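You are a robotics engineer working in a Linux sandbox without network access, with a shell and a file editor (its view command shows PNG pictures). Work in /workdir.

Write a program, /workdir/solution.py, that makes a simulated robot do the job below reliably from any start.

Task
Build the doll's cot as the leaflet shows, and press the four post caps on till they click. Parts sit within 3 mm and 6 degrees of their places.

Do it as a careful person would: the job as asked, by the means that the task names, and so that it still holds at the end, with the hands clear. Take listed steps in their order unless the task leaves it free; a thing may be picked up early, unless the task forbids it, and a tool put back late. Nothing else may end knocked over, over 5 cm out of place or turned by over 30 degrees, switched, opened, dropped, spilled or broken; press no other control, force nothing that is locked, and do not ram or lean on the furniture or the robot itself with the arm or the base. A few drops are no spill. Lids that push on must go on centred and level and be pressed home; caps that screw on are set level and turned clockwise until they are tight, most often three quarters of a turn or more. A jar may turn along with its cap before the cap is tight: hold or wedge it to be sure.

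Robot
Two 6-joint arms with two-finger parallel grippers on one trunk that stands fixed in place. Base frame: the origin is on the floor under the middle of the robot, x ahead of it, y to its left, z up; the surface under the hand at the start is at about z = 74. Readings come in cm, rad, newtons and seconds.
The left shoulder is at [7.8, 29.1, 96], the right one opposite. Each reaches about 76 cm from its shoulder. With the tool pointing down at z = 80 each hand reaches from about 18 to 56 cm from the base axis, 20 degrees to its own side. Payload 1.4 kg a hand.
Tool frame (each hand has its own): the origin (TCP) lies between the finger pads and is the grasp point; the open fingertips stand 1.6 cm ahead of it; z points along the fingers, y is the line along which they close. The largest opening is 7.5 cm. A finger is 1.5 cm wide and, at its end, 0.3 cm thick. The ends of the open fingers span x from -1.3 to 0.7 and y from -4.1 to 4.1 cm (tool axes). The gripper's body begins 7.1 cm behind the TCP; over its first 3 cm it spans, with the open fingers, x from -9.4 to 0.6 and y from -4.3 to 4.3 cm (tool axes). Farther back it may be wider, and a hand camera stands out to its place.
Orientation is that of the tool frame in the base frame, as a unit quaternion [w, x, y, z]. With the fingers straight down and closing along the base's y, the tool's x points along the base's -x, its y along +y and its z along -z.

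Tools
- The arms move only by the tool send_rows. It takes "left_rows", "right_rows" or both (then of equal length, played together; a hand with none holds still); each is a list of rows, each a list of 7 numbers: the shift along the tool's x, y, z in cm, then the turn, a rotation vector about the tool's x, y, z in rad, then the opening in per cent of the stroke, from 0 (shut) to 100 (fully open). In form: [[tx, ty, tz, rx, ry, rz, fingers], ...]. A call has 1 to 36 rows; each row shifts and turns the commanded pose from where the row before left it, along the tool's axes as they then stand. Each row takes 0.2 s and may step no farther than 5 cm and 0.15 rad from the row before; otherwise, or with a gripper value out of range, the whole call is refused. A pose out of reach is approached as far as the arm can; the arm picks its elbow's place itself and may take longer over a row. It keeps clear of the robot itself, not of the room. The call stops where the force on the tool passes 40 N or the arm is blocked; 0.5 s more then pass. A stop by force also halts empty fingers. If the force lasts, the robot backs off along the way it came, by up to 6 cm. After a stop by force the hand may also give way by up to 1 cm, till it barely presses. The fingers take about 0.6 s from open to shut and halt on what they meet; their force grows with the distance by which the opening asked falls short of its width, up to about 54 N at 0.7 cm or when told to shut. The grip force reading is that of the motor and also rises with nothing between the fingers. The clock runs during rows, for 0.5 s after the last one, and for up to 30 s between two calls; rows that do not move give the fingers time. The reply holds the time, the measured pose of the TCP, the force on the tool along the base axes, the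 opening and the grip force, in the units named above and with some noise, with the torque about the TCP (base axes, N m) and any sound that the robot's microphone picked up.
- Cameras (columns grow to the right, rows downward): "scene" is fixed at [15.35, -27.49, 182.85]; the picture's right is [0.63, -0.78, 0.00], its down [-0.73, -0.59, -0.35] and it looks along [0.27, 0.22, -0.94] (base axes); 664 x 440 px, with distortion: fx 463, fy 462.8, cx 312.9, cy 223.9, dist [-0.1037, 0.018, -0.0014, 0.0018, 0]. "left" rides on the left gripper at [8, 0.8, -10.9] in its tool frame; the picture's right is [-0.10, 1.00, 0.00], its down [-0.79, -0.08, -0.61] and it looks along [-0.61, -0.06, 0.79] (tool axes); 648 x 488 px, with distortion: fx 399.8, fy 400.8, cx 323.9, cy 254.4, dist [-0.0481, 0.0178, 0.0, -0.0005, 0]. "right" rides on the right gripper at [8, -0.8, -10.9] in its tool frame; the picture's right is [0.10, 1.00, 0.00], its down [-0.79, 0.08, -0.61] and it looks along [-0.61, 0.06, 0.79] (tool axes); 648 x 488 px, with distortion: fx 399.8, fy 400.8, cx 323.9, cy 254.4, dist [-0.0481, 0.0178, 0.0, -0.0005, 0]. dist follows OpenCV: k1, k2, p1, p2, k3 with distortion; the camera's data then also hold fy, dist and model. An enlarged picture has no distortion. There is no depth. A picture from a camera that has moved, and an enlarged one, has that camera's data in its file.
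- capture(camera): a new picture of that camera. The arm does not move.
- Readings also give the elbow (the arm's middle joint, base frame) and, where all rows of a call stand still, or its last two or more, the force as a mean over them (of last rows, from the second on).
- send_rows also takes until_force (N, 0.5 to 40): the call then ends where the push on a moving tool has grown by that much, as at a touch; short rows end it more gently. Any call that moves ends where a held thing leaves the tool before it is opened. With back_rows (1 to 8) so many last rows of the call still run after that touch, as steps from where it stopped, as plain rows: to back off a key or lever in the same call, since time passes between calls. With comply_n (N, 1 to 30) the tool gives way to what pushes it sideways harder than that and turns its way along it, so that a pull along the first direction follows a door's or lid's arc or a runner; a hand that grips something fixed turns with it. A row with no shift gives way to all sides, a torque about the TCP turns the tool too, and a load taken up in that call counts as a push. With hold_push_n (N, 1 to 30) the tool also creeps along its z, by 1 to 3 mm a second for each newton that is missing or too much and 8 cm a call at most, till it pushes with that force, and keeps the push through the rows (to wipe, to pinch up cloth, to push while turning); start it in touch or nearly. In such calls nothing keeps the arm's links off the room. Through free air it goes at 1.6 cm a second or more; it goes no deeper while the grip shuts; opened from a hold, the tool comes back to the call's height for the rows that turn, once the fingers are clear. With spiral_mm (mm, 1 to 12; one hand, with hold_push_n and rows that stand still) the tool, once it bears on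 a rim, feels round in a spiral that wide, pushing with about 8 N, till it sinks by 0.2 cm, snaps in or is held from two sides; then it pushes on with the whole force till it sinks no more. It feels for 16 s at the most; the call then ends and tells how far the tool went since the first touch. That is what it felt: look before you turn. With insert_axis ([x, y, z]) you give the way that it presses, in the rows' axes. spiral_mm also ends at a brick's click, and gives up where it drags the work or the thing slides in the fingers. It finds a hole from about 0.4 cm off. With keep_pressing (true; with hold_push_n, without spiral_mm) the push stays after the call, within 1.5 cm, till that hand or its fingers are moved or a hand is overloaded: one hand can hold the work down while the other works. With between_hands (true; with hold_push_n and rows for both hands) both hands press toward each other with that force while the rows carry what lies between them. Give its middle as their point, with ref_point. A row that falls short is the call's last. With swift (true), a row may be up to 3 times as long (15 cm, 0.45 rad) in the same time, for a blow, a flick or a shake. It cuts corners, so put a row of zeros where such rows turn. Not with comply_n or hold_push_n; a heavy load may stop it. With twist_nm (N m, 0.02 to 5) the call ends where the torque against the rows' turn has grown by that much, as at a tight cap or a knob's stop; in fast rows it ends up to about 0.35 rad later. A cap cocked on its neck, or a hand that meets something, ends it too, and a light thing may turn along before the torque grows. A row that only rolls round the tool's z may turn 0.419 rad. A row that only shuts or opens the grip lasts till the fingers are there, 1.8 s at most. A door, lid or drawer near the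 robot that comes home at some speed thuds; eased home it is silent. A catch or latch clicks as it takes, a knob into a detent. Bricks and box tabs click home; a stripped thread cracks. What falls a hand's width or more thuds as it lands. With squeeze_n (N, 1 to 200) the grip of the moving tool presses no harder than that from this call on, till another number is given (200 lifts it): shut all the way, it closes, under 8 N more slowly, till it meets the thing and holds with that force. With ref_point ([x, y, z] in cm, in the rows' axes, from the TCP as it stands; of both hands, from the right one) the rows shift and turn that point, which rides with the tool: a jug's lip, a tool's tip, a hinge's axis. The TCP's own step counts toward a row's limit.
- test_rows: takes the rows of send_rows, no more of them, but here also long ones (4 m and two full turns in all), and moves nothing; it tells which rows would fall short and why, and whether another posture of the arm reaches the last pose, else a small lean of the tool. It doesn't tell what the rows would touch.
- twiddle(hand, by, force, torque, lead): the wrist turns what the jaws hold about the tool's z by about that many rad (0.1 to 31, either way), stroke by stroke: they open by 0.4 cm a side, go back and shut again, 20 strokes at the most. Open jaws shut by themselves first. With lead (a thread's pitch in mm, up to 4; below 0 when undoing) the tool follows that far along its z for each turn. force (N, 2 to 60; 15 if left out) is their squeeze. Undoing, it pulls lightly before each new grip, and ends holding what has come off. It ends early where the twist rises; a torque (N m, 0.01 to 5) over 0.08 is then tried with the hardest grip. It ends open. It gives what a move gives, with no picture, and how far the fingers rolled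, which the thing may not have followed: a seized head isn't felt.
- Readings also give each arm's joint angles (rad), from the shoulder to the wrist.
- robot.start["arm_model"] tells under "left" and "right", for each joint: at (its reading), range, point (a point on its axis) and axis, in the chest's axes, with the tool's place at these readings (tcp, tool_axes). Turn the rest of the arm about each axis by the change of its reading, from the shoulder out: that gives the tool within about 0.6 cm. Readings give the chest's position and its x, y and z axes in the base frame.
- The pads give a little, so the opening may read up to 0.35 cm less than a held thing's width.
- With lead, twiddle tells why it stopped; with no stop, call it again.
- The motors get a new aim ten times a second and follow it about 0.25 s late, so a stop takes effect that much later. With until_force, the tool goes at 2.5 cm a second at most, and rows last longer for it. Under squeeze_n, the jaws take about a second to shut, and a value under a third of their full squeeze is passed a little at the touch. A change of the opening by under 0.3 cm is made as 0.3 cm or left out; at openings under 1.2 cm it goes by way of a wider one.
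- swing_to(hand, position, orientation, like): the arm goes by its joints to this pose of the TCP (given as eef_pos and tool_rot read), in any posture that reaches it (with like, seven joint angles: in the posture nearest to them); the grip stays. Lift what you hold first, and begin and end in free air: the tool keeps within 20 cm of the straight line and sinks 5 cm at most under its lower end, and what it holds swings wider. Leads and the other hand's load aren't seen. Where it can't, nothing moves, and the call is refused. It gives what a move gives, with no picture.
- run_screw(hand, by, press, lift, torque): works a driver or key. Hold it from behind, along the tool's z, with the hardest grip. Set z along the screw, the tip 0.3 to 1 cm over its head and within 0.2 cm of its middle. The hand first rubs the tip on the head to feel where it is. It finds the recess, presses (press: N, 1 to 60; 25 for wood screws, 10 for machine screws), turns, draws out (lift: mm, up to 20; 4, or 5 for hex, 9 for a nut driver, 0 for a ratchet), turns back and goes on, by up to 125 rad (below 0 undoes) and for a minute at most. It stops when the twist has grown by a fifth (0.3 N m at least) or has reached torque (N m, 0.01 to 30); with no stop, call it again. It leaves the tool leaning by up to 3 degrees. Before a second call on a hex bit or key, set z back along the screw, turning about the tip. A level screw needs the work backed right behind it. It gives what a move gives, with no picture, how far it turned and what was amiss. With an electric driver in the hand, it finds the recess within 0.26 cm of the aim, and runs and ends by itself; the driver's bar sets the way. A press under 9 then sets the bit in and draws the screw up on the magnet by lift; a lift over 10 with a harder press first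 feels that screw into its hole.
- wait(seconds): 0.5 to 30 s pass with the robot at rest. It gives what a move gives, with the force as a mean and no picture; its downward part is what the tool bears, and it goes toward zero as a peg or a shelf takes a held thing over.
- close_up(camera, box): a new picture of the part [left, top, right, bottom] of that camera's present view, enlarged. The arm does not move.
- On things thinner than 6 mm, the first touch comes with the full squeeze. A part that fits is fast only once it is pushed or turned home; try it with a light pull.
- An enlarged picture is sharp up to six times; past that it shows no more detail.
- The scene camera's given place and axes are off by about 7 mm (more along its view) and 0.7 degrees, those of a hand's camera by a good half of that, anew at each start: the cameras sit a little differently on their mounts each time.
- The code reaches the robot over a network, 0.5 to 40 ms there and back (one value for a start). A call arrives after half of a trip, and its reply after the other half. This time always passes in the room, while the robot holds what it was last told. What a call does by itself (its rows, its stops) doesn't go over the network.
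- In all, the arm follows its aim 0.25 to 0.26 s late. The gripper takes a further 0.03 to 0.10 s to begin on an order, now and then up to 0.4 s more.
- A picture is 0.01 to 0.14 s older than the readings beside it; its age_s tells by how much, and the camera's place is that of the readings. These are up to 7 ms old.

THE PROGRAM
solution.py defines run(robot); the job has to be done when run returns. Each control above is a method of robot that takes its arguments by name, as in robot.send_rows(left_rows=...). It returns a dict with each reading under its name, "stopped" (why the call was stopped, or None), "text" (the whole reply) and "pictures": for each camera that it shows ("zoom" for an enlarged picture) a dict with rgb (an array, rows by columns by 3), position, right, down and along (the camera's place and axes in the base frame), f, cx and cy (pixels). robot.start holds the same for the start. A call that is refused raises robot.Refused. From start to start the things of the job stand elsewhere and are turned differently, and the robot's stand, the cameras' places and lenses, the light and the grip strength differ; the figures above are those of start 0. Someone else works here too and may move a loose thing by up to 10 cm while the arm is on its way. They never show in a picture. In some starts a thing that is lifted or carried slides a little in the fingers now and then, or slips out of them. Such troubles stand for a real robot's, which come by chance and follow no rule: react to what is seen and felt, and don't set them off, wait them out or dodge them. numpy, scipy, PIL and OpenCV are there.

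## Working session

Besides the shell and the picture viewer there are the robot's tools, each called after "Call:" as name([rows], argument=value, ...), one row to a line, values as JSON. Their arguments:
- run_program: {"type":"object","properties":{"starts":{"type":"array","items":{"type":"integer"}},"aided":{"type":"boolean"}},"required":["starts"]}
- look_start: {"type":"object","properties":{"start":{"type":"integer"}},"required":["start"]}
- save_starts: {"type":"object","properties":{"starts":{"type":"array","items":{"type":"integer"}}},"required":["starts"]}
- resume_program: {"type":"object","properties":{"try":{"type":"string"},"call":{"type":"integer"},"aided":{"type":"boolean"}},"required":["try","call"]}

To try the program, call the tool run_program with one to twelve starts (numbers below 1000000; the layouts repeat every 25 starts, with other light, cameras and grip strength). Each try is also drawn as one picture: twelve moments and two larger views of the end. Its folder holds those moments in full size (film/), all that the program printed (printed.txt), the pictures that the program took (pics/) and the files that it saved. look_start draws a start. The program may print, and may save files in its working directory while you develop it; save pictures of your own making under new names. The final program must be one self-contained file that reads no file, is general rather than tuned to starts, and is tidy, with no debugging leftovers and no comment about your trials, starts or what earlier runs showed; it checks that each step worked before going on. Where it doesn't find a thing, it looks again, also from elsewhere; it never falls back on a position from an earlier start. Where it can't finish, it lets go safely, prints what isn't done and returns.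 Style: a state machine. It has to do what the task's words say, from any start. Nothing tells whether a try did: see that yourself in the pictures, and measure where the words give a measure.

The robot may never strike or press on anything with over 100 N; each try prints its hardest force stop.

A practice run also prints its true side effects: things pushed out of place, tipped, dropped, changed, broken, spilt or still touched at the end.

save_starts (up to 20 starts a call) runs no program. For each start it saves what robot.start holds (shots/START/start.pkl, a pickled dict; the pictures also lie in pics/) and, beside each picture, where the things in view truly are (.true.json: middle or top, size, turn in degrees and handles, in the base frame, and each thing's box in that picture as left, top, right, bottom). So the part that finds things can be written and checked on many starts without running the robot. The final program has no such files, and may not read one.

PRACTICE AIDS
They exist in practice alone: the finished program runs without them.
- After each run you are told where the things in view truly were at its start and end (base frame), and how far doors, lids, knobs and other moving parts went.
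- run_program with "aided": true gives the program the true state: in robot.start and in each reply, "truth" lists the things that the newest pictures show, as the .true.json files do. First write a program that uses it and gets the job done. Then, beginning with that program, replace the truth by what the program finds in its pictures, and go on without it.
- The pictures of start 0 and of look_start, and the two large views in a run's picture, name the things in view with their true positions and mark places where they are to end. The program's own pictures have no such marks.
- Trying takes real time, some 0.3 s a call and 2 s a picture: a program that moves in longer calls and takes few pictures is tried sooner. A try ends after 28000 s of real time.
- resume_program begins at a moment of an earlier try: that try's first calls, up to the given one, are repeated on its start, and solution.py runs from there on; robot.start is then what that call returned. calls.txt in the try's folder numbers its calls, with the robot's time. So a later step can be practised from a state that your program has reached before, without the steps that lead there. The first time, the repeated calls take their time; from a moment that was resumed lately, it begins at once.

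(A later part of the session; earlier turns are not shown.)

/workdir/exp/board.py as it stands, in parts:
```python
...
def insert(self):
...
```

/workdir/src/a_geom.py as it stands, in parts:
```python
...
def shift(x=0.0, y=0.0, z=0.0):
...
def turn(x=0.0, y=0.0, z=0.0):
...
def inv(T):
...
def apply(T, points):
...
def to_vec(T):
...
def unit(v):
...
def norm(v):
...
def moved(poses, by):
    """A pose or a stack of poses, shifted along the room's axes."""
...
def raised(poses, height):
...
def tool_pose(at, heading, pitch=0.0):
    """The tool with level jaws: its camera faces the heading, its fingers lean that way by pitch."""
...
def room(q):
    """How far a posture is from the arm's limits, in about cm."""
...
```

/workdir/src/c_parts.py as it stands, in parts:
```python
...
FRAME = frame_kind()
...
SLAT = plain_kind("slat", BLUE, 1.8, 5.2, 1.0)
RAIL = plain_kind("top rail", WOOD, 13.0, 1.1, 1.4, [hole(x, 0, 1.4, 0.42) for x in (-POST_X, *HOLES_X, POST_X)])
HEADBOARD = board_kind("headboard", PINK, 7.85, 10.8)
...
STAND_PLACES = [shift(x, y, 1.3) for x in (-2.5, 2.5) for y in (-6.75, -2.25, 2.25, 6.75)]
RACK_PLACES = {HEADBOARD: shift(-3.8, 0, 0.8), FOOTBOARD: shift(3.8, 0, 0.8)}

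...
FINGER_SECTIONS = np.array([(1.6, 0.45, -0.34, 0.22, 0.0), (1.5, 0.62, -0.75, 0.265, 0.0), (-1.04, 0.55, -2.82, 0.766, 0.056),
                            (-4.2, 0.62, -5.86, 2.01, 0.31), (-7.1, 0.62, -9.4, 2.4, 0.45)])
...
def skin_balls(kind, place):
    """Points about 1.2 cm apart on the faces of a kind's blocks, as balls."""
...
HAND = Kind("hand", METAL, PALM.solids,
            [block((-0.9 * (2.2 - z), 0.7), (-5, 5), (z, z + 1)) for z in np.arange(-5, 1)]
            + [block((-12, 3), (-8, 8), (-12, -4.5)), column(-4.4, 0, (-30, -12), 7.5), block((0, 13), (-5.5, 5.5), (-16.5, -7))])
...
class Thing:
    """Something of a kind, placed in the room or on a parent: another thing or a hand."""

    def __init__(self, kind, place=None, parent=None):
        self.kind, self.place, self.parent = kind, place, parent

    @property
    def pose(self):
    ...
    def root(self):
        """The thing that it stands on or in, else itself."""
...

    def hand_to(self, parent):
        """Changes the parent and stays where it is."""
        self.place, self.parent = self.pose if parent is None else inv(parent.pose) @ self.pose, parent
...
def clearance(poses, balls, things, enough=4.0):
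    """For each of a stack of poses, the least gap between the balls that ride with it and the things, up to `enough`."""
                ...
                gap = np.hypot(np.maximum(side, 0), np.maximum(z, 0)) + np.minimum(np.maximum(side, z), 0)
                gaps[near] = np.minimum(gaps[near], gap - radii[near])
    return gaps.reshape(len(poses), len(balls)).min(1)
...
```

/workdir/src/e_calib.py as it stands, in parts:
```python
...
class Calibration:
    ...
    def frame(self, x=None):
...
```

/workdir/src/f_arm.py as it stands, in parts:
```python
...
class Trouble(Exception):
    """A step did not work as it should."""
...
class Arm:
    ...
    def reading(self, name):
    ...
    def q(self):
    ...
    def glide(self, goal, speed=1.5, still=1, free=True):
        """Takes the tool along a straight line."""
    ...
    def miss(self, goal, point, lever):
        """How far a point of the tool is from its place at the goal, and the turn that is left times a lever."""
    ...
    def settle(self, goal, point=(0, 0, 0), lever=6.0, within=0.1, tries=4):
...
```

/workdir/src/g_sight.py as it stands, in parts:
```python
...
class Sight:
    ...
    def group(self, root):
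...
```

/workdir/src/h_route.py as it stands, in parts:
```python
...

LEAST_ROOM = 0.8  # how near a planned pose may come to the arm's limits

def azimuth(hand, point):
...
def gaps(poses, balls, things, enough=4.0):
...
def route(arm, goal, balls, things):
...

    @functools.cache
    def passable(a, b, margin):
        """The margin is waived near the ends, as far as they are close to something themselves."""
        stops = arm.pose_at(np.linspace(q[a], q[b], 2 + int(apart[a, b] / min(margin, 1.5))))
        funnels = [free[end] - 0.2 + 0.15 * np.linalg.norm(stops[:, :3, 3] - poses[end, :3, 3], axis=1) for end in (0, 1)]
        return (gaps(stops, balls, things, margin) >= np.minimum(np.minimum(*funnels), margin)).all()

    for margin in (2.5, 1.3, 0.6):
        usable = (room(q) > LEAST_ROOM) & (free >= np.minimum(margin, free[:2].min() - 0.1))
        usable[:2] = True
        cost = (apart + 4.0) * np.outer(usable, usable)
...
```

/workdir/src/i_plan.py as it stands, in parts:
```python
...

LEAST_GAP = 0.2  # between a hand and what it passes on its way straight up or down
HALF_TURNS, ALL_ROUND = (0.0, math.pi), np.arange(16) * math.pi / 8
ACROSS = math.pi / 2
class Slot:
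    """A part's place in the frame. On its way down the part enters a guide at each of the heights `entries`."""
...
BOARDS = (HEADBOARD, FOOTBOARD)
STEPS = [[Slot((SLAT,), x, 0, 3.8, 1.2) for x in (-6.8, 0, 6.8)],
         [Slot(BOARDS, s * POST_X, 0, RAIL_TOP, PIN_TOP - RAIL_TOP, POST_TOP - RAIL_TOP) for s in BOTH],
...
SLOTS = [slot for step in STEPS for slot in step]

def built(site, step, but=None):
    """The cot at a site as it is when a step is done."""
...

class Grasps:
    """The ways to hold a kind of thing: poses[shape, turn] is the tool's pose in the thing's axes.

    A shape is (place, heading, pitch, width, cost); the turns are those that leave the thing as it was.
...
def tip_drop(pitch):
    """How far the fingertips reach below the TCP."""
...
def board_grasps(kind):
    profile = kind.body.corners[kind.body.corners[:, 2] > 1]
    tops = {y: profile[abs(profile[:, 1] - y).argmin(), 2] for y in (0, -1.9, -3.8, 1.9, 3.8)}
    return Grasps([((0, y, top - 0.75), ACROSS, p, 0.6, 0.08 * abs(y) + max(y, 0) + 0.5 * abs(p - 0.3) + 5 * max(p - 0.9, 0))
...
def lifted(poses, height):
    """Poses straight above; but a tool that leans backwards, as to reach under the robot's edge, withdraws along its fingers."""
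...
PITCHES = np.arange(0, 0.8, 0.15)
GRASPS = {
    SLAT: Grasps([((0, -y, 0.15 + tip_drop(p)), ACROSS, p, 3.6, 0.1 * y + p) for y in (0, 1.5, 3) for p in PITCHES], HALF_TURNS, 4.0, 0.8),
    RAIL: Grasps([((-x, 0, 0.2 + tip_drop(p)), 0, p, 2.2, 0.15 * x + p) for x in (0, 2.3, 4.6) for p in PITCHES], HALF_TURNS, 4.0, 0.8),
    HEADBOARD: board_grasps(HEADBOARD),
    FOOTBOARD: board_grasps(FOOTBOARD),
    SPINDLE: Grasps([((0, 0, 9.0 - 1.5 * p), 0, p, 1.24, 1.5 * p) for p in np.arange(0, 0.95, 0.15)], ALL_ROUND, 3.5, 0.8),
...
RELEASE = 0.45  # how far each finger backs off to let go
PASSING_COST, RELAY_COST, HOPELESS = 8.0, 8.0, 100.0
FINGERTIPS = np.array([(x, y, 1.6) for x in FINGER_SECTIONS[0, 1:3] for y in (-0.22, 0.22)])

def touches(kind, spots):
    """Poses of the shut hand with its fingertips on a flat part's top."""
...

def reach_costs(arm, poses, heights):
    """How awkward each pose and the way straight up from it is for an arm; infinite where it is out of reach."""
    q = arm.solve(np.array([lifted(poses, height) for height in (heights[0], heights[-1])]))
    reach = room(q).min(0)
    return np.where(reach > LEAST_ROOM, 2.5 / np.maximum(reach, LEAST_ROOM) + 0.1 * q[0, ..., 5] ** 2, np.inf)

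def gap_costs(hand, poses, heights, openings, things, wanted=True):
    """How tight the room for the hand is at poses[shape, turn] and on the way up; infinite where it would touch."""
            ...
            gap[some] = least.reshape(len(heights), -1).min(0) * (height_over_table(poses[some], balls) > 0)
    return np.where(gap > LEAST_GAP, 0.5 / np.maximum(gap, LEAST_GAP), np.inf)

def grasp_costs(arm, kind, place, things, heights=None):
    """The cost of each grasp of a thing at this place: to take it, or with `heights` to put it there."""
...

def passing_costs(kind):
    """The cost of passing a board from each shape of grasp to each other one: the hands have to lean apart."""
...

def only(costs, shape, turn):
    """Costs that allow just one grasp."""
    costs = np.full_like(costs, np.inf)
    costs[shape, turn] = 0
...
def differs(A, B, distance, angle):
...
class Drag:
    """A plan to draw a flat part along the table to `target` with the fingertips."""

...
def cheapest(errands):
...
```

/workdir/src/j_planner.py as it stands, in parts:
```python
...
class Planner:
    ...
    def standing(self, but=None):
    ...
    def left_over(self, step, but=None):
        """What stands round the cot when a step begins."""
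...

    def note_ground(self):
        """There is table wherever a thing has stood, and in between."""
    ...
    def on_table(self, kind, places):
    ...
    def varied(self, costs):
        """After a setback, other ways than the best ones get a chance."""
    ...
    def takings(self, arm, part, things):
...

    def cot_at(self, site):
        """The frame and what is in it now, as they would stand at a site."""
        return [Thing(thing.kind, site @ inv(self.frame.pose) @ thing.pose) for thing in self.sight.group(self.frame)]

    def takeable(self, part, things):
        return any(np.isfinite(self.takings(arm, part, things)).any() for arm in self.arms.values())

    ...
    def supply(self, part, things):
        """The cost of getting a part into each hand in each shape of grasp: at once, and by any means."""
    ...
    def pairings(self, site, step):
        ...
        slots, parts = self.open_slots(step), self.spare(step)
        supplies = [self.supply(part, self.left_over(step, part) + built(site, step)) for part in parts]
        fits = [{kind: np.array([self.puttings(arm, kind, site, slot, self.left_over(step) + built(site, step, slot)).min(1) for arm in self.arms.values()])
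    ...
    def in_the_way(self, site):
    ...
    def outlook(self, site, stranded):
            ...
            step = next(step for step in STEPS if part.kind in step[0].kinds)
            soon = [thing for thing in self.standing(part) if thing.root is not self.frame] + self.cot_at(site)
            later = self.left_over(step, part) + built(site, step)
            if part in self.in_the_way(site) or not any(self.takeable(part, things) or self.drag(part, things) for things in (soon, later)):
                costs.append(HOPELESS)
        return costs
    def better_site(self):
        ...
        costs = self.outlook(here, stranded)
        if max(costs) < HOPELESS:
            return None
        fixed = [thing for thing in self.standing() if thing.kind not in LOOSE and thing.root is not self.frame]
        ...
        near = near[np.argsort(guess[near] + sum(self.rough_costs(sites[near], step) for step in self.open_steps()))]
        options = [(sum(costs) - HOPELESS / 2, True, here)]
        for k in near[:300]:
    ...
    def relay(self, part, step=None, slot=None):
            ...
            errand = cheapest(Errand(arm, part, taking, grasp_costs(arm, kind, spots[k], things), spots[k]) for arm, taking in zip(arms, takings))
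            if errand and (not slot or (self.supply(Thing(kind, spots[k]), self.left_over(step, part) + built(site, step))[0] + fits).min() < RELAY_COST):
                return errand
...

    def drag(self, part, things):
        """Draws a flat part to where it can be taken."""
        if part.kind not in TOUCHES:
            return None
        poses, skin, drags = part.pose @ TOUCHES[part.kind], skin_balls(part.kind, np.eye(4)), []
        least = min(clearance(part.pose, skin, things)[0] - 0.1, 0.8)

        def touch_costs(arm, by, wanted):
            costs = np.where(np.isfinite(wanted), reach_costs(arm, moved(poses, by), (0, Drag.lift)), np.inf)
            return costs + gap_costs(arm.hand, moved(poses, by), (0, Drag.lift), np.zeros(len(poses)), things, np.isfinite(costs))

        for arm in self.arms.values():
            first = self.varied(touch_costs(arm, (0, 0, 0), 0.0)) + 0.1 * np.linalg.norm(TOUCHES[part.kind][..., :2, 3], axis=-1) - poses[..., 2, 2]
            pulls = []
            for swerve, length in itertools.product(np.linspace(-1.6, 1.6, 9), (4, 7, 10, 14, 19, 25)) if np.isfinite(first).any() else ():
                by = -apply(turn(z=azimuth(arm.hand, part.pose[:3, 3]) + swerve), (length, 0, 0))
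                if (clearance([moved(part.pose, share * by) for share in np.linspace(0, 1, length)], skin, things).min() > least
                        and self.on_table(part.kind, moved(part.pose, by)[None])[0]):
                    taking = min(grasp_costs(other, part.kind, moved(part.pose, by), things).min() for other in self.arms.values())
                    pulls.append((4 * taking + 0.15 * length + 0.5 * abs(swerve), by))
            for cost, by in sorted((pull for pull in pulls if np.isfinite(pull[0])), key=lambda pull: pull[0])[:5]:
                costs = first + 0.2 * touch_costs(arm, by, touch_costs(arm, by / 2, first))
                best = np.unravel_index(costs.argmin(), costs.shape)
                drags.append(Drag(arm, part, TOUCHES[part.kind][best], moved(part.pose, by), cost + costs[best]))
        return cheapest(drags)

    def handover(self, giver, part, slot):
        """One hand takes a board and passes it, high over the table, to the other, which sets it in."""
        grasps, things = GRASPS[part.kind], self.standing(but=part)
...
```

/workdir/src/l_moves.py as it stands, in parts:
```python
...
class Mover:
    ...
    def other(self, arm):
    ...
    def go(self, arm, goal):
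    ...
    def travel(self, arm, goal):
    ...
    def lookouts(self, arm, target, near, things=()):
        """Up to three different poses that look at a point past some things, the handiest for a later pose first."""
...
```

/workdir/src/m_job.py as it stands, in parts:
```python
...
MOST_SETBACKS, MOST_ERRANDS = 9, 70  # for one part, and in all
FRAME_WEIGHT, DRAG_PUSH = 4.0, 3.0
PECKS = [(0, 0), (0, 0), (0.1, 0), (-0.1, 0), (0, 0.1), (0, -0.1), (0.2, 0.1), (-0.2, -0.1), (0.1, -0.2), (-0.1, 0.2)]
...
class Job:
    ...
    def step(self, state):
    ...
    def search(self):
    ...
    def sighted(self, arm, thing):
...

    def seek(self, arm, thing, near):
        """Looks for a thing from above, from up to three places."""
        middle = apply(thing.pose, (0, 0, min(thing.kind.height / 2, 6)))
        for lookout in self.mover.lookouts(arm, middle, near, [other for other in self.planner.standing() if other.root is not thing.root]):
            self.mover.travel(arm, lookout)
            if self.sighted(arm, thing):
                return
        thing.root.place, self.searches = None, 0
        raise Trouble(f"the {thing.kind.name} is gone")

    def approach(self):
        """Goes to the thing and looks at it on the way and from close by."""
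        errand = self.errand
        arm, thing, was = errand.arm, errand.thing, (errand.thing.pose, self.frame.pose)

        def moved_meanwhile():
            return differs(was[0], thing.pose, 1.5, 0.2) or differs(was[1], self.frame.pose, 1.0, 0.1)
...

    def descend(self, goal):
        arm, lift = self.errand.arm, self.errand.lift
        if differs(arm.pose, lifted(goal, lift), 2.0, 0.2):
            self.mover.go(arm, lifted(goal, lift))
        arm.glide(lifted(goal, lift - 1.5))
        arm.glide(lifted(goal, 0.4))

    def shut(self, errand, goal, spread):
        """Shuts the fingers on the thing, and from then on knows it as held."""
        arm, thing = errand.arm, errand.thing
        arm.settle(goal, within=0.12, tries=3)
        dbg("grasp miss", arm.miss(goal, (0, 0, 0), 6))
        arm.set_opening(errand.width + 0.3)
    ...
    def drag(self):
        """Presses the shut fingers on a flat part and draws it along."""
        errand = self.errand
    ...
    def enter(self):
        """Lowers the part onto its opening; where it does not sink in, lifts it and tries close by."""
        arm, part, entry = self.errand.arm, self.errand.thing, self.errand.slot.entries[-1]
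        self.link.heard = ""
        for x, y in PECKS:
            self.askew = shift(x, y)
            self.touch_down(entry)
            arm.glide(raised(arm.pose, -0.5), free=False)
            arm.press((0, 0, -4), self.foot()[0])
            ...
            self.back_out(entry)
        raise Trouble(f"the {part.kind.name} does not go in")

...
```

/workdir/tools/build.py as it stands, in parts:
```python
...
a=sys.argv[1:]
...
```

```bash
cd /workdir && cat > /tmp/a.py <<'E'
import sys; sys.path.insert(0,'/workdir/tools')
from dbg import *
ns=load(); globals().update(ns)
for f in ('0334_hand_over','0344_recover','0347_choose','0358_recover','end'):
    job,_,_=loadjob(ns,f'runs/025_start21/state_{f}.pk'); e=job.errand; b=e.thing
    print(f,'board',to_vec(b.pose),'tgt',to_vec(e.target))
    for a in job.arms.values(): print('  ',a.hand,a.pose[:3,3],a.q,a.aim-a.q,a.opening,a.reading('ft_force'),'in board',apply(inv(b.pose),a.pose[:3,3]))
    print('  sequel grasp',e.sequel.grasp[:3,3],math.acos(-e.sequel.grasp[2,2]))
E
python3 /tmp/a.py; ls runs/025_start21/film; python3 -c "
import cv2,glob,numpy as np
f=sorted(glob.glob('/workdir/runs/025_start21/film/*.png'))[-4:]
im=[cv2.imread(x) for x in f]; cv2.imwrite('/workdir/view/a.png',np.vstack([np.hstack(im[:2]),np.hstack(im[2:])]))"
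```

```text
0334_hand_over board [66.368  6.179 77.667 -0.005  0.024 -1.686] tgt [ 24.    -12.     87.     -0.      0.      3.142]
   left [66.274  6.115 84.475] [ 0.422  1.007  1.21  -0.101  1.807  0.15 ] [ 0.001 -0.028 -0.011  0.003  0.003 -0.003] 0.51 [0.3, 0.0, -2.2] in board [-0.    -0.211  6.805]
   right [ 27.244 -39.977  99.864] [-0.466  0.007  1.748  1.371  1.586  0.018] [-0.001 -0.001 -0.005  0.009  0.006  0.002] 0.0 [1.7, -0.9, 0.6] in board [ 50.115 -33.948  22.13 ]
  sequel grasp [0.  3.8 6.3] 0.30000000000000016
0344_recover board [23.453 -6.603 81.996 -0.116  0.304 -3.039] tgt [ 24.    -12.     87.     -0.      0.      3.142]
   left [24.006 -7.718 88.69 ] [ 0.962  0.205  2.213 -0.051  1.098 -0.283] [ 0.03  -0.04  -0.034 -0.146 -0.082 -0.005] 0.51 [5.1, 3.3, -8.6] in board [ 0.    -0.211  6.805]
   right [ 22.926 -15.6    92.706] [ 0.69  -0.24   2.23   0.973  1.331 -0.84 ] [-0.017  0.036  0.035 -0.028  0.1    0.011] 0.0 [-6.7, -1.6, 10.9] in board [ 2.07   6.598 12.171]
  sequel grasp [0.  3.8 6.3] 0.30000000000000016
0347_choose board [23.279 -5.408 81.045 -0.131  0.374 -3.016] tgt [ 24.    -12.     87.     -0.      0.      3.142]
   left [23.923 -6.832 87.672] [ 0.96   0.213  2.218 -0.016  1.119 -0.288] [ 0.002 -0.008 -0.005 -0.035 -0.021  0.005] 0.51 [-0.1, 0.3, -0.2] in board [ 0.    -0.211  6.805]
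   right [ 23.537 -16.388  91.989] [ 0.695 -0.216  2.24   0.958  1.399 -0.828] [-0.004  0.003 -0.004  0.004  0.001 -0.006] 1.21 [-0.3, -2.9, 0.0] in board [ 1.743  7.904 13.225]
  sequel grasp [0.  3.8 6.3] 0.30000000000000016
0358_recover board [23.509 -6.898 81.852 -0.137  0.292 -3.038] tgt [ 24.    -12.     87.     -0.      0.      3.142]
   left [24.156 -7.956 88.547] [ 0.957  0.219  2.207 -0.062  1.085 -0.272] [ 0.036 -0.023 -0.028 -0.135 -0.069 -0.003] 0.51 [3.6, 5.1, -6.2] in board [ 0.    -0.211  6.805]
   right [ 23.618 -15.502  92.737] [ 0.677 -0.231  2.223  0.959  1.333 -0.863] [-0.016  0.022  0.009 -0.079  0.054  0.008] 0.0 [-5.4, -5.9, 5.9] in board [ 1.588  6.314 12.252]
  sequel grasp [0.  3.8 6.3] 0.30000000000000016
end board [23.511 -6.988 82.017 -0.141  0.28  -3.037] tgt [ 24.    -12.     87.     -0.      0.      3.142]
   left [24.175 -7.993 88.718] [ 0.955  0.215  2.209 -0.068  1.081 -0.267] [ 0.036 -0.021 -0.032 -0.13  -0.069 -0.007] 0.51 [3.7, 5.8, -5.2] in board [-0.    -0.211  6.805]
   right [ 23.184 -15.394  92.815] [ 0.678 -0.231  2.22   0.973  1.314 -0.854] [-0.015  0.03  -0.001 -0.093  0.044  0.015] 0.0 [-4.4, -5.8, 6.8] in board [ 2.039  6.193 12.036]
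  sequel grasp [0.  3.8 6.3] 0.30000000000000016
00_0s.png
01_26s.png
02_91s.png
03_125s.png
04_180s.png
05_225s.png
06_312s.png
07_388s.png
08_540s.png
09_671s.png
10_878s.png
11_950s.png
```

View /workdir/runs/025_start21/film.png

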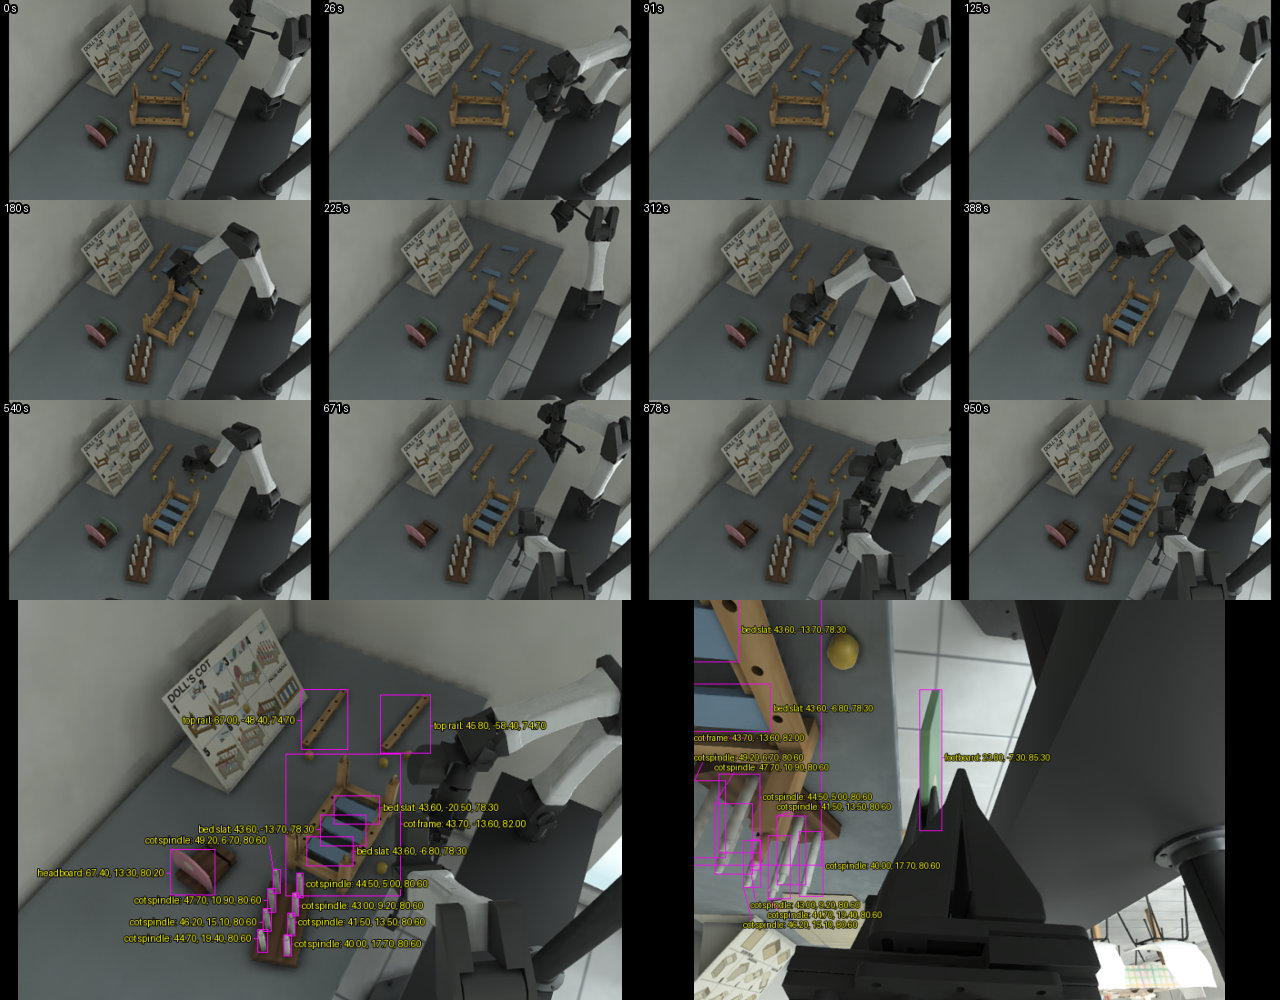

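```bash
cd /workdir && python3 - <<'E'
def sub(p,*pairs):
    s=open(p).read()
    for a,b in zip(pairs[::2],pairs[1::2]):
        if isinstance(a,tuple): a=s[s.index(a[0]):s.index(a[1],s.index(a[0]))]
        assert s.count(a)==1,(p,a,s.count(a)); s=s.replace(a,b)
    open(p,'w').write(s)
import inspect; open('tools/sub.py','w').write('''def sub(p,*pairs):
    p='/workdir/'+p; s=open(p).read()
    for a,b in zip(pairs[::2],pairs[1::2]):
        if isinstance(a,tuple): i=s.index(a[0]); a=s[i:s.index(a[1],i+1) if a[1] else None]
        assert s.count(a)==1,(p,a,s.count(a)); s=s.replace(a,b)
    open(p,'w').write(s)
''')
sub('src/c_parts.py',
'''    """Something of a kind, placed in the room or on a parent: another thing or a hand."""

    def __init__(self, kind, place=None, parent=None):
        self.kind, self.place, self.parent = kind, place, parent
''','''    """Something of a kind, placed in the room or on a parent: another thing or a hand. It may be `slack` off its place."""

    def __init__(self, kind, place=None, parent=None, slack=0.0):
        self.kind, self.place, self.parent, self.slack = kind, place, parent, slack
''',
"gaps[near] = np.minimum(gaps[near], gap - radii[near])","gaps[near] = np.minimum(gaps[near], gap - radii[near] - thing.slack)",
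('''
    def hand_to(self''','''

BODY ='''),'')
sub('src/h_route.py',"LEAST_ROOM = 0.8 ","LEAST_ROOM = 0.35 ")
sub('src/i_plan.py',
"LEAST_GAP = 0.2 ","LEAST_GAP = 0.12 ",
"Slot((SLAT,), x, 0, 3.8, 1.2)","Slot((SLAT,), x, 0, 3.8, 1.2, 0.75)",
('def built(','\n\nclass Grasps'),'''def built(site, step, but=None, slack=0.0):
    """The cot at a site as it is when a step is done."""
    slots = SLOTS[:SLOTS.index(step[-1]) + 1]
    return [Thing(FRAME, site, slack=slack)] + [Thing(slot.kinds[0], site @ slot.place, slack=slack) for slot in slots if slot is not but]
''',
"for y in (0, -1.9, -3.8, 1.9, 3.8)}","for y in (0, -1.9, -3.8, -4.8, 1.9)}",
("    SLAT: Grasps(","    HEADBOARD:"),'''    SLAT: Grasps([((0, -y, 0.15 + tip_drop(p)), ACROSS, p, 3.6, cost + p) for y, cost in ((0, 0), (1.5, 0.15), (3, 0.3), (4.4, 1.5))
                  for p in (*PITCHES, 0.84)], HALF_TURNS, 4.0, 0.8),
    RAIL: Grasps([((-x, 0, 0.2 + tip_drop(p)), 0, p, 2.2, 0.15 * x + p + 6 * (x > 5)) for x in (0, 2.3, 4.6, 9.4, 11.5) for p in PITCHES],
                 HALF_TURNS, 4.0, 0.8),
''',
"PASSING_COST, RELAY_COST, HOPELESS = 8.0, 8.0, 100.0","PASSING_COST, RELAY_COST, AWKWARD, HOPELESS = 8.0, 8.0, 11.0, 100.0",
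("def touches(","def reach_costs"),'''class Hooks:
    """Poses of the shut hand with its fingertips just behind an edge of a flat part; the `spots` there and the edges' `normals`."""

    def __init__(self, kind, count):
        (x, y), poses, spots, normals = kind.half, [], [], []
        shares = np.linspace(-1, 1, count) * (1 - 1.9 / max(x, y))
        edges = [(0, x, y * share) for share in (shares if y > x else [0])] + [(ACROSS, y, x * share) for share in (shares if x > y else [0])]
        for (facing, out, along), half_turn in itertools.product(edges, HALF_TURNS):
            edge = turn(z=facing + half_turn) @ shift(out, along, kind.height)
            for swerve, lean, roll in itertools.product(np.linspace(-1.2, 1.2, 9), (0.3, 0.55, 0.75, 0.9, 1.0), np.arange(-2, 3) * math.pi / 4):
                T = tool_pose((0, 0, 0), swerve, lean) @ turn(z=roll)
                tips, run = apply(T, FINGERTIPS), 0.5 / math.tan(1.38 - lean)
                tip = np.array([0.45 + run * math.cos(swerve), run * math.sin(swerve), -0.5])
                poses.append(edge @ moved(T, tip - [tips[:, 0].min(), tips[:, 1].mean(), tips[:, 2].min()]))
                spots.append(edge[:3, 3])
                normals.append(edge[:3, 0])
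        self.poses, self.spots, self.normals = np.array(poses)[:, None], np.array(spots), np.array(normals)


HOOKS = {SLAT: Hooks(SLAT, 3), RAIL: Hooks(RAIL, 7)}


def pinch_costs(room_left, least, scale):
    """Costs that rise steeply as the room for errors runs out."""
    share = scale / np.maximum(room_left, least)
    return np.where(room_left > least, share + share ** 2, np.inf)


''',
'''    reach = room(q).min(0)
    return np.where(reach > LEAST_ROOM, 2.5 / np.maximum(reach, LEAST_ROOM) + 0.1 * q[0, ..., 5] ** 2, np.inf)''',
'''    return pinch_costs(room(q).min(0), LEAST_ROOM, 1.7) + 0.1 * q[0, ..., 5] ** 2''',
"    return np.where(gap > LEAST_GAP, 0.5 / np.maximum(gap, LEAST_GAP), np.inf)","    return pinch_costs(gap, LEAST_GAP, 0.55)",
("def passing_costs","\n\ndef only"),'''@functools.cache
def passing_costs(kind):
    """The cost of passing a board from each shape of grasp to each other one: the backs of the hands have to lean apart."""
    grasps = GRASPS[kind]
    back = np.array([(np.interp(-z, -FINGER_SECTIONS[:, 0], FINGER_SECTIONS[:, 2]), 0, z, 1) for z in np.linspace(1.6, -12, 28)])
    backs = (back @ grasps.poses.swapaxes(-1, -2))[..., 1:3]
    gap = np.array([np.linalg.norm(own[:, None, None] - backs[:, 1], axis=-1).min((0, 2)) for own in backs[:, 0]])
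    leans, apart = np.add.outer(grasps.pitches, grasps.pitches), -np.add.outer(grasps.poses[:, 0, 1, 3], grasps.poses[:, 0, 1, 3])
    return np.where((apart > np.maximum(3.7, 17 * (1.62 - leans))) & (gap > 1.8), PASSING_COST, np.inf)
''',
'"""A plan to draw a flat part along the table to `target` with the fingertips."""','"""A plan to hook a flat part with the fingertips and draw it along the table to `target`."""')
sub('src/j_planner.py',
'''        return any(np.isfinite(self.takings(arm, part, things)).any() for arm in self.arms.values())''',
'''        return any(grasp_costs(arm, part.kind, part.pose, things).min() < AWKWARD for arm in self.arms.values())''',
"supplies = [self.supply(part, self.left_over(step, part) + built(site, step)) for part in parts]",
"supplies = [self.supply(part, self.later(site, step, part)) for part in parts]",
'''    def note_ground''','''    def later(self, site, step, part):
        """What may stand round a part when its turn comes."""
        return self.left_over(step, part) + built(site, step, slack=0.5)

    def note_ground''',
'''            later = self.left_over(step, part) + built(site, step)
            if part in self.in_the_way(site) or not any(self.takeable(part, things) or self.drag(part, things) for things in (soon, later)):''',
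'''            if part in self.in_the_way(site) or not any(self.takeable(part, things) or self.drag(part, things)
                                                        for things in (soon, self.later(site, step, part))):''',
"self.supply(Thing(kind, spots[k]), self.left_over(step, part) + built(site, step))[0]","self.supply(Thing(kind, spots[k]), self.later(site, step, part))[0]",
"[Thing(thing.kind, site @ inv(self.frame.pose) @ thing.pose) for thing in self.sight.group(self.frame)]",
"[Thing(thing.kind, site @ inv(self.frame.pose) @ thing.pose, slack=slack) for thing in self.sight.group(self.frame)]",
"def cot_at(self, site):","def cot_at(self, site, slack=0.0):",
"if thing.root is not self.frame] + self.cot_at(site)","if thing.root is not self.frame] + self.cot_at(site, 0.5)",
'''        if max(costs) < HOPELESS:
            return None''','''        if max(costs) < 2 * AWKWARD:
            return None''',
"options = [(sum(costs) - HOPELESS / 2, True, here)]","options = [(sum(costs) - AWKWARD / 2, True, here)]",
("    def drag(","    def handover"),'''    def drag(self, part, things):
        """Draws a flat part to where it can be taken, or at least nearer."""
        if part.kind not in HOOKS:
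            return None
        hooks, skin, drags = HOOKS[part.kind], skin_balls(part.kind, np.eye(4)), []
        poses, least = part.pose @ hooks.poses, min(clearance(part.pose, skin, things)[0] - 0.1, 0.8)

        def hook_costs(arm, by, wanted):
            costs = np.where(wanted < HOPELESS, reach_costs(arm, moved(poses, by), (0, Drag.lift)), np.inf)
            return costs + gap_costs(arm.hand, moved(poses, by), (0, Drag.lift), np.zeros(len(poses)), things, np.isfinite(costs))

        for arm in self.arms.values():
            first, pulls = self.varied(0.5 * hook_costs(arm, (0, 0, 0), 0.0)) + 3 * poses[..., 2, 2], []
            for swerve, length in itertools.product(np.linspace(-1.6, 1.6, 9), (4, 7, 10, 14, 19, 25)) if np.isfinite(first).any() else ():
                by = -apply(turn(z=azimuth(arm.hand, part.pose[:3, 3]) + swerve), (length, 0, 0))
                way = unit(by) @ part.pose[:3, :3]
                costs = first + np.where(hooks.normals @ way < -0.6, 3 * hooks.normals @ way + 0.4 * abs(np.cross(hooks.spots, way)[:, 2]), np.inf)[:, None]
                if (np.isfinite(costs).any() and self.on_table(part.kind, moved(part.pose, by)[None])[0]
                        and clearance([moved(part.pose, share * by) for share in np.linspace(0, 1, length)], skin, things).min() > least):
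                    taking = min(grasp_costs(other, part.kind, moved(part.pose, by), things).min() for other in self.arms.values())
                    taking = min(taking, AWKWARD if length * math.cos(swerve) > 3 else np.inf)
                    pulls.append((2 * taking + 0.2 * length + 0.5 * abs(swerve) + costs, by))
            for costs, by in sorted(pulls, key=lambda pull: pull[0].min())[:5]:
                costs = costs + 0.2 * hook_costs(arm, by, hook_costs(arm, by / 2, costs))
                drags.append(Drag(arm, part, hooks.poses[costs.argmin(), 0], moved(part.pose, by), costs.min()))
        return cheapest(drags)

''')
E
time bash tools/pt.sh
```

```text
0: [DRAG slat r.75 10cm 0d c-0] [frame r.00 5cm 17d c3] | r.30/5 r.60/3 r.45/2 | l.80/11>r.60 | l.70/2 | r.45/2 r.60/2 r.75/2 l.45/2 r.30/2 l.60/2 l.30/2 l.00/2 | r.45/3 r.00/2 | r.75/4 l.68/5 r.15/4 l.68/4 (20s)
1: [DRAG slat r.55 19cm 0d c2] [frame r.00 6cm -5d c3] | r.45/3 r.00/1 r.45/3 | l.50/12>r.95 | l.35/2 | r.60/3 r.60/3 r.60/2 l.60/3 l.60/3 l.60/2 l.30/2 l.15/2 | r.45/3 r.15/2 | r.75/4 r.75/4 r.00/4 l.68/4 (16s)
2: [top rail r.00 9cm 37d c1] [post cap r.00 31cm -109d c1] [post cap r.68 3cm 30d c2] [frame r.45 12cm 7d c5] | r.45/2 r.75/3 r.45/4 | l.50/12>r.95 | l.45/4 | r.90/3 r.90/4 r.75/2 l.75/4 l.75/3 l.60/2 l.60/2 l.45/2 | r.75/8 r.15/2 | r.75/5 r.75/4 r.15/3 l.60/3 (14s)
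3: [slat r.75 25cm 10d c5] [slat r.60 6cm -22d c3] [post cap r.68 23cm -25d c5] [post cap r.15 18cm 8d c2] [post cap r.60 14cm -71d c8] [frame r.00 17cm -13d c4] | r.45/3 r.00/1 r.45/3 | l.90/11>r.65 | l1.15/4 | r.30/2 r.30/2 r.30/2 r.45/2 r.00/2 r.15/2 r.15/1 r.15/1 | r.00/4 r.45/3 | r.68/7 r.68/5 r.00/3 r.30/4 (15s)
4: [DRAG slat r.90 14cm 0d c2] [slat r.60 4cm 4d c3] | r.45/3 r.60/2 r.45/3 | l.55/1 | l.90/11>r.70 | l.45/3 l.60/3 l.75/3 r.75/3 l.15/1 l.15/2 l.30/2 l.45/2 | r.60/3 r.15/2 | r.75/5 r.30/3 l.00/5 r.15/3 (8s)
5: [DRAG slat r.75 4cm 0d c-1] | r.45/2 r.75/8 r.45/4 | r.60/2 | r.50/2 | r.60/3 r.45/2 r.60/2 r.45/2 l.60/3 r.30/2 r.00/2 r.00/2 | r.45/2 r.00/2 | r.45/4 r.00/3 r.30/4 r.00/3 (6s)
6: [slat r.00 1cm 68d c1] [frame r.00 9cm 0d c3] [post cap r.60 8cm -50d c14] | r.45/2 r.84/3 r.45/2 | r.35/2 | l.65/3 | r.45/2 r.45/2 r.60/2 r.45/2 r.00/1 r.15/1 r.60/2 r.60/2 | r.45/3 r.00/2 | r.30/4 r.75/4 r.00/3 l.75/4 (16s)
7: | r.45/4 r.84/3 r.45/3 | l.70/1 | r.95/11 | l.45/3 l.60/3 r.60/3 r.60/2 l.00/2 l.15/2 l.30/2 l.45/3 | l.75/5 r.00/2 | r.75/4 r.60/4 l.15/3 r.00/3 (8s)
8: [post cap r.60 15cm -70d c6] | r.45/2 r.00/1 r.45/2 | l.40/2 | l.65/11>r.75 | r.60/2 r.45/3 r.60/2 r.45/2 l.00/2 l.30/2 r.75/3 r.30/2 | r.60/2 r.00/2 | r.75/4 r.00/4 l.15/4 r.15/3 (8s)
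9: | r.45/3 r.84/2 r.45/2 | l.90/11>r.70 | l.65/1 | r.90/3 l.60/3 l.60/3 l.45/2 l.60/2 l.30/2 l.00/2 l.00/2 | l.75/3 r.15/2 | r.75/4 l.60/4 l.75/4 l.15/3 (7s)
10: [post cap r.15 20cm -20d c2] [frame r.00 13cm -2d c4] [DRAG slat r.90 19cm 0d c8] | r.45/4 r.60/2 [slat r.84 16cm 63d c38] r.45/3 | l.95/3 | l.40/2 | l.60/3 l.60/3 l.45/2 l.30/2 l.30/2 l.15/2 l.00/1 l.00/1 | r.75/3 r.30/2 | r.75/4 l.75/9 r.30/3 l.30/4 (48s)
11: | r.45/7 r.75/3 r.45/3 | l1.25/11 | l.45/16 | r.60/2 l.75/3 r.75/3 l.60/3 r.75/2 l.45/2 r.60/2 l.45/2 | r.30/2 r.45/2 | r.75/4 r.75/5 r.15/3 r.00/3 (8s)
12: [slat r.84 6cm 54d c3] [post cap l.00 17cm -121d c2] [post cap r.75 27cm -59d c3] [frame r.45 10cm -0d c5] | r.45/3 r.60/2 r.45/3 | l.90/11>r.65 | l.60/2 | l.90/5 l.75/4 l.75/3 l.60/3 l.75/3 l.60/2 l.45/2 l.30/2 | r.60/3 r.15/2 | r.75/4 l.75/6 r.00/3 l.15/4 (13s)
13: [DRAG slat r.75 14cm 0d c4] [slat r.30 31cm 48d c2] [frame r.00 8cm 94d c3] | r.45/3 r.30/2 r.45/2 | l.90/2 | l.90/11>r.55 | l.60/3 r.60/3 r.75/3 r.60/3 l.30/2 l.45/2 l.45/2 l.60/3 | r.30/2 r.00/2 | r.75/6 r.00/3 r.15/3 r.15/3 (12s)
14: [frame r.65 11cm 86d c5] | r.45/2 r.75/2 r.45/3 | l1.20/6 | l.50/1 | r.75/3 l.75/3 l.75/3 l.60/3 l.60/3 l.30/2 l.00/2 l.15/2 | r.60/2 r.15/2 | r.75/5 l.75/4 r.15/3 r.45/4 (10s)
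15: [frame r.45 5cm 82d c5] | r.45/2 r.15/1 r.45/2 | l1.20/6 | l.45/1 | r.45/2 r.60/2 l.75/3 l.45/2 r.45/2 l.30/2 l.00/2 l.15/2 | r.60/3 r.15/2 | r.30/4 r.75/5 r.00/4 l.00/3 (12s)
16: [post cap r.00 8cm 15d c1] [frame r.00 4cm 90d c4] | r.45/3 r.60/2 r.45/4 | l.60/2 | r.60/4 | r.60/2 r.60/2 r.45/2 r.45/2 l.30/2 r.60/2 r.15/2 r.15/2 | r.60/3 r.00/2 | r.75/4 r.30/4 l.75/5 r.00/3 (11s)
17: | r.45/2 r.60/2 r.45/3 | l.95/2 | r.90/6 | r.60/2 r.45/2 r.45/2 r.60/2 r.60/2 r.30/2 r.00/2 r.00/2 | r.00/2 r.00/2 | r.75/4 r.15/4 r.15/3 r.00/3 (6s)
18: [DRAG slat r.90 10cm 0d c3] [slat r.75 1cm 23d c2] [slat r.75 22cm -40d c5] [top rail r.30 13cm 9d c3] [post cap r.00 12cm 62d c1] [post cap r.00 27cm 120d c1] [post cap r.60 28cm 10d c2] [frame r.65 12cm 66d c6] | r.45/4 r.75/4 r.45/3 | r1.25/9 | l1.15/14>r.40 | r.75/3 r.60/3 r.60/2 r.60/2 l.75/4 l.90/4 r.90/3 r.75/3 | r.75/3 r.45/2 | r.75/4 r.75/4 r.75/4 r.00/3 (20s)
19: | r.45/2 r.15/1 r.45/3 | r.95/8 | l.65/3 | r.60/2 r.60/2 r.30/2 r.30/2 l.60/3 r.60/3 l.45/2 r.60/3 | r.15/2 r.15/2 | r.60/4 r.45/4 r.00/5 r.15/3 (7s)
20: [slat r.84 10cm -9d c4] [post cap r.00 11cm -73d c2] | r.45/3 r.60/2 r.45/3 | l.50/12>r.95 | r1.00/10 | r.75/3 r.75/2 r.75/2 r.75/3 l.60/3 r.75/3 r.90/3 r.90/4 | r.60/3 r.15/2 | r.75/4 r.75/4 l.68/4 r.00/3 (11s)
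21: [DRAG top rail r.90 4cm 0d c19] [frame r.45 6cm 62d c4] | r.45/2 r.84/4 [DRAG top rail r.75 10cm 0d c0] r.45/3 | l.90/12>r.65 | l.95/6 | r.60/2 r.75/3 r.60/3 r.75/3 r.75/3 l.75/2 l.60/2 l.45/2 | r.75/4 r.45/2 | r.75/4 r.75/5 r.15/3 r.30/3 (14s)
22: [slat r.60 8cm 21d c2] | r.45/7 r.00/2 r.45/3 | l1.00/3 | r.40/2 | r.45/2 r.30/2 r.15/2 r.15/2 r.15/2 r.15/2 r.15/1 r.00/1 | r.00/2 r.00/2 | r.30/4 r.00/4 r.15/3 r.00/3 (6s)
23: [post cap r.00 32cm -108d c1] [post cap r.00 25cm -100d c1] [frame r.00 8cm 4d c3] | r.45/3 r.75/3 r.45/3 | l.55/13>r.90 | l.50/9 | r.60/2 r.60/3 r.60/2 r.60/2 r.75/3 l.60/3 l.60/2 l.45/2 | r.75/4 r.30/2 | r.00/4 r.75/4 r.15/3 r.15/3 (22s)
real	3m5.433s
user	5m14.596s
sys	0m2.003s
```

```bash
cd /workdir && python3 - <<'E'
import sys; sys.path.insert(0,'tools')
from sub import sub
sub('src/m_job.py',
"FRAME_WEIGHT, DRAG_PUSH = 4.0, 3.0","FRAME_WEIGHT, DRAG_PUSH = 4.0, 2.5",
('    def seek(','    def approach'),'''    def seek(self, arm, thing, near):
        """Looks for a thing from above, from up to three places; and once more at it if it turns up elsewhere."""
        for _ in range(2):
            was, others = thing.pose, [other for other in self.planner.standing() if other.root is not thing.root]
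            for lookout in self.mover.lookouts(arm, apply(was, (0, 0, min(thing.kind.height / 2, 6))), near, others):
                self.mover.travel(arm, lookout)
                if self.sighted(arm, thing):
                    break
            else:
                thing.root.place, self.searches = None, 0
                raise Trouble(f"the {thing.kind.name} is gone")
            if not differs(was, thing.pose, 2.5, 0.4):
                return
            near = thing.pose @ inv(was) @ near

''',
('    def descend(','    def shut'),'''    def descend(self, goal):
        arm, lift = self.errand.arm, self.errand.lift
        if differs(arm.pose, lifted(goal, lift), 2.0, 0.2):
            self.mover.go(arm, lifted(goal, lift))
        arm.glide(lifted(goal, lift - 1.0))
        arm.settle(lifted(goal, lift - 1.0), within=0.25, tries=2)
        arm.glide(lifted(goal, 0.4), speed=0.9)
        dbg("descent", arm.miss(lifted(goal, 0.4), (0, 0, 0), 6))
        if differs(arm.pose, goal, 1.3, 0.15):
            raise Trouble(f"the hand is held up over the {self.errand.thing.kind.name}")

''',
'"""Presses the shut fingers on a flat part and draws it along."""','"""Hooks the shut fingers over the far edge of a flat part and draws it along."""',
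"        arm, part, entry = self.errand.arm, self.errand.thing, self.errand.slot.entries[-1]\n","        arm, part, entries = self.errand.arm, self.errand.thing, self.errand.slot.entries\n",
('''            self.touch_down(entry)
            arm.glide(raised(arm.pose, -0.5)''','''        raise Trouble(f"the {part.kind.name} does not go in")'''),
'''            self.touch_down(entries[0])
            arm.glide(raised(arm.pose, entries[-1] - entries[0] - 0.5), free=False)
            arm.press((0, 0, -4), self.foot()[0])
            dbg("  press", self.height() - entries[-1])
            if self.height() < entries[-1] - 0.45:
                return self.seat
            self.back_out(entries[0])
''')
E
cat > exp/prep.py <<'E'
STOP = lambda job, state: len(job.planner.filled) >= 5
END = lambda job: print("filled", len(job.planner.filled), CALLS, PICS, round(time.process_time()-T0))
E
cat > tools/brief.py <<'E'
"""one line per errand"""
import sys,re
for d in sys.argv[1:]:
    print('#',d); line=''
    for l in open(d+'/log.txt'):
        m=re.match(r'\[(\d+) p(\d+) (\d+)s\] +(.*)',l)
        if not m: print(l.rstrip()[:150]); continue
        c,t=m[1],m[4]; nums=lambda: [float(x) for x in re.findall(r'-?\d+\.?\d*(?:e-?\d+)?',t)]
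        if t.startswith('== approach'):
            print(line); w=t.split(); line=f"{c} {w[2][0]} {re.search(r'(left|right) (.*?) \[',t)[2][-7:]} p{re.search(r'pitch (\S+)',t)[1]} c{w[-1]}"
        elif t.startswith('== hand_over'): line+=f' HAND{c}'
        elif t.startswith('== search'): line+=f' SEARCH{c}'
        elif t.startswith('== carry') and 'HAND' in line: line+=f" p{re.search(r'pitch (\S+)',t)[1]}"
        elif t.startswith('change'):
            v=nums(); 
            if max(map(abs,v[:2]))>1: line+=f" moved({v[0]:.1f},{v[1]:.1f})"
        elif t.startswith('descent'):
            v=nums()
            if max(map(abs,v[:3]))>.45: line+=f" desc({v[0]:.1f},{v[1]:.1f},{v[2]:.1f})"
        elif t.startswith('miss'): line+='.'
        elif t.startswith('press'): line+=' P'+'/'.join(f'{x:.2f}' for x in nums())
        elif t.startswith('swayed'): line+=' S'+'/'.join(f'{x:.2f}' for x in nums())
        elif t.startswith('corners'): line+=' C'+'/'.join(f'{x:.2f}' for x in nums())
        elif t.startswith('home'): line+=f' H{nums()[0]:.2f}'
        elif t.startswith('HEARD'): line+=' '+t[6:]
        elif t.startswith('placed'): v=nums(); line+=f' ok n{v[0]:.0f} s{v[1]} z{v[4]:.2f} '+(f'T({v[8]:.1f},{v[9]:.1f},{v[10]:.1f},{v[11]:.0f})' if len(v)>11 else '')
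        elif t.startswith(('set down','dragged')): v=nums(); line+=f' {t[:4]}({v[0]:.1f},{v[1]:.1f},{v[5]:.2f})'
        elif t.startswith(('TROUBLE','LOST')): line+=f' !{c} '+t[8:70]+'!'
        elif t.endswith('None') and ('held in' in t or 'loose' in t): line+=' none'+re.search(r'\d+',t)[0]
        elif 'held in' in t and 'None [' in t: line+=' heldnone'+re.search(r'\d+',t)[0]
        elif t=='end': line+=f' END {c}'
    print(line.replace('0.','.') if 0 else line)
E
python3 tools/build.py exp/prep.py; T=dry bash tools/pt.sh 0 21
```

```text
0: drag:slat set_:rame t t t hand:oard d d e e e <held spindle enter 30> e <placed spindle 15> e e e e <frame carry 62> l l <frame carry 89> <frame enter 95> p p p p {The cot is built and its caps have clicked on.} [3797, 546] 30s
21: drag:rail set_:rame t t drag:rail t hand:oard d d e e e e e e e <held spindle enter 31> e <placed spindle 14> <frame carry 71> <frame carry 99> <frame enter 97> l l <frame carry 89> <frame enter 95> p <frame carry 82> <frame enter 92> p p p {The cot is built and its caps have clicked on.} [3722, 552] 26s
```

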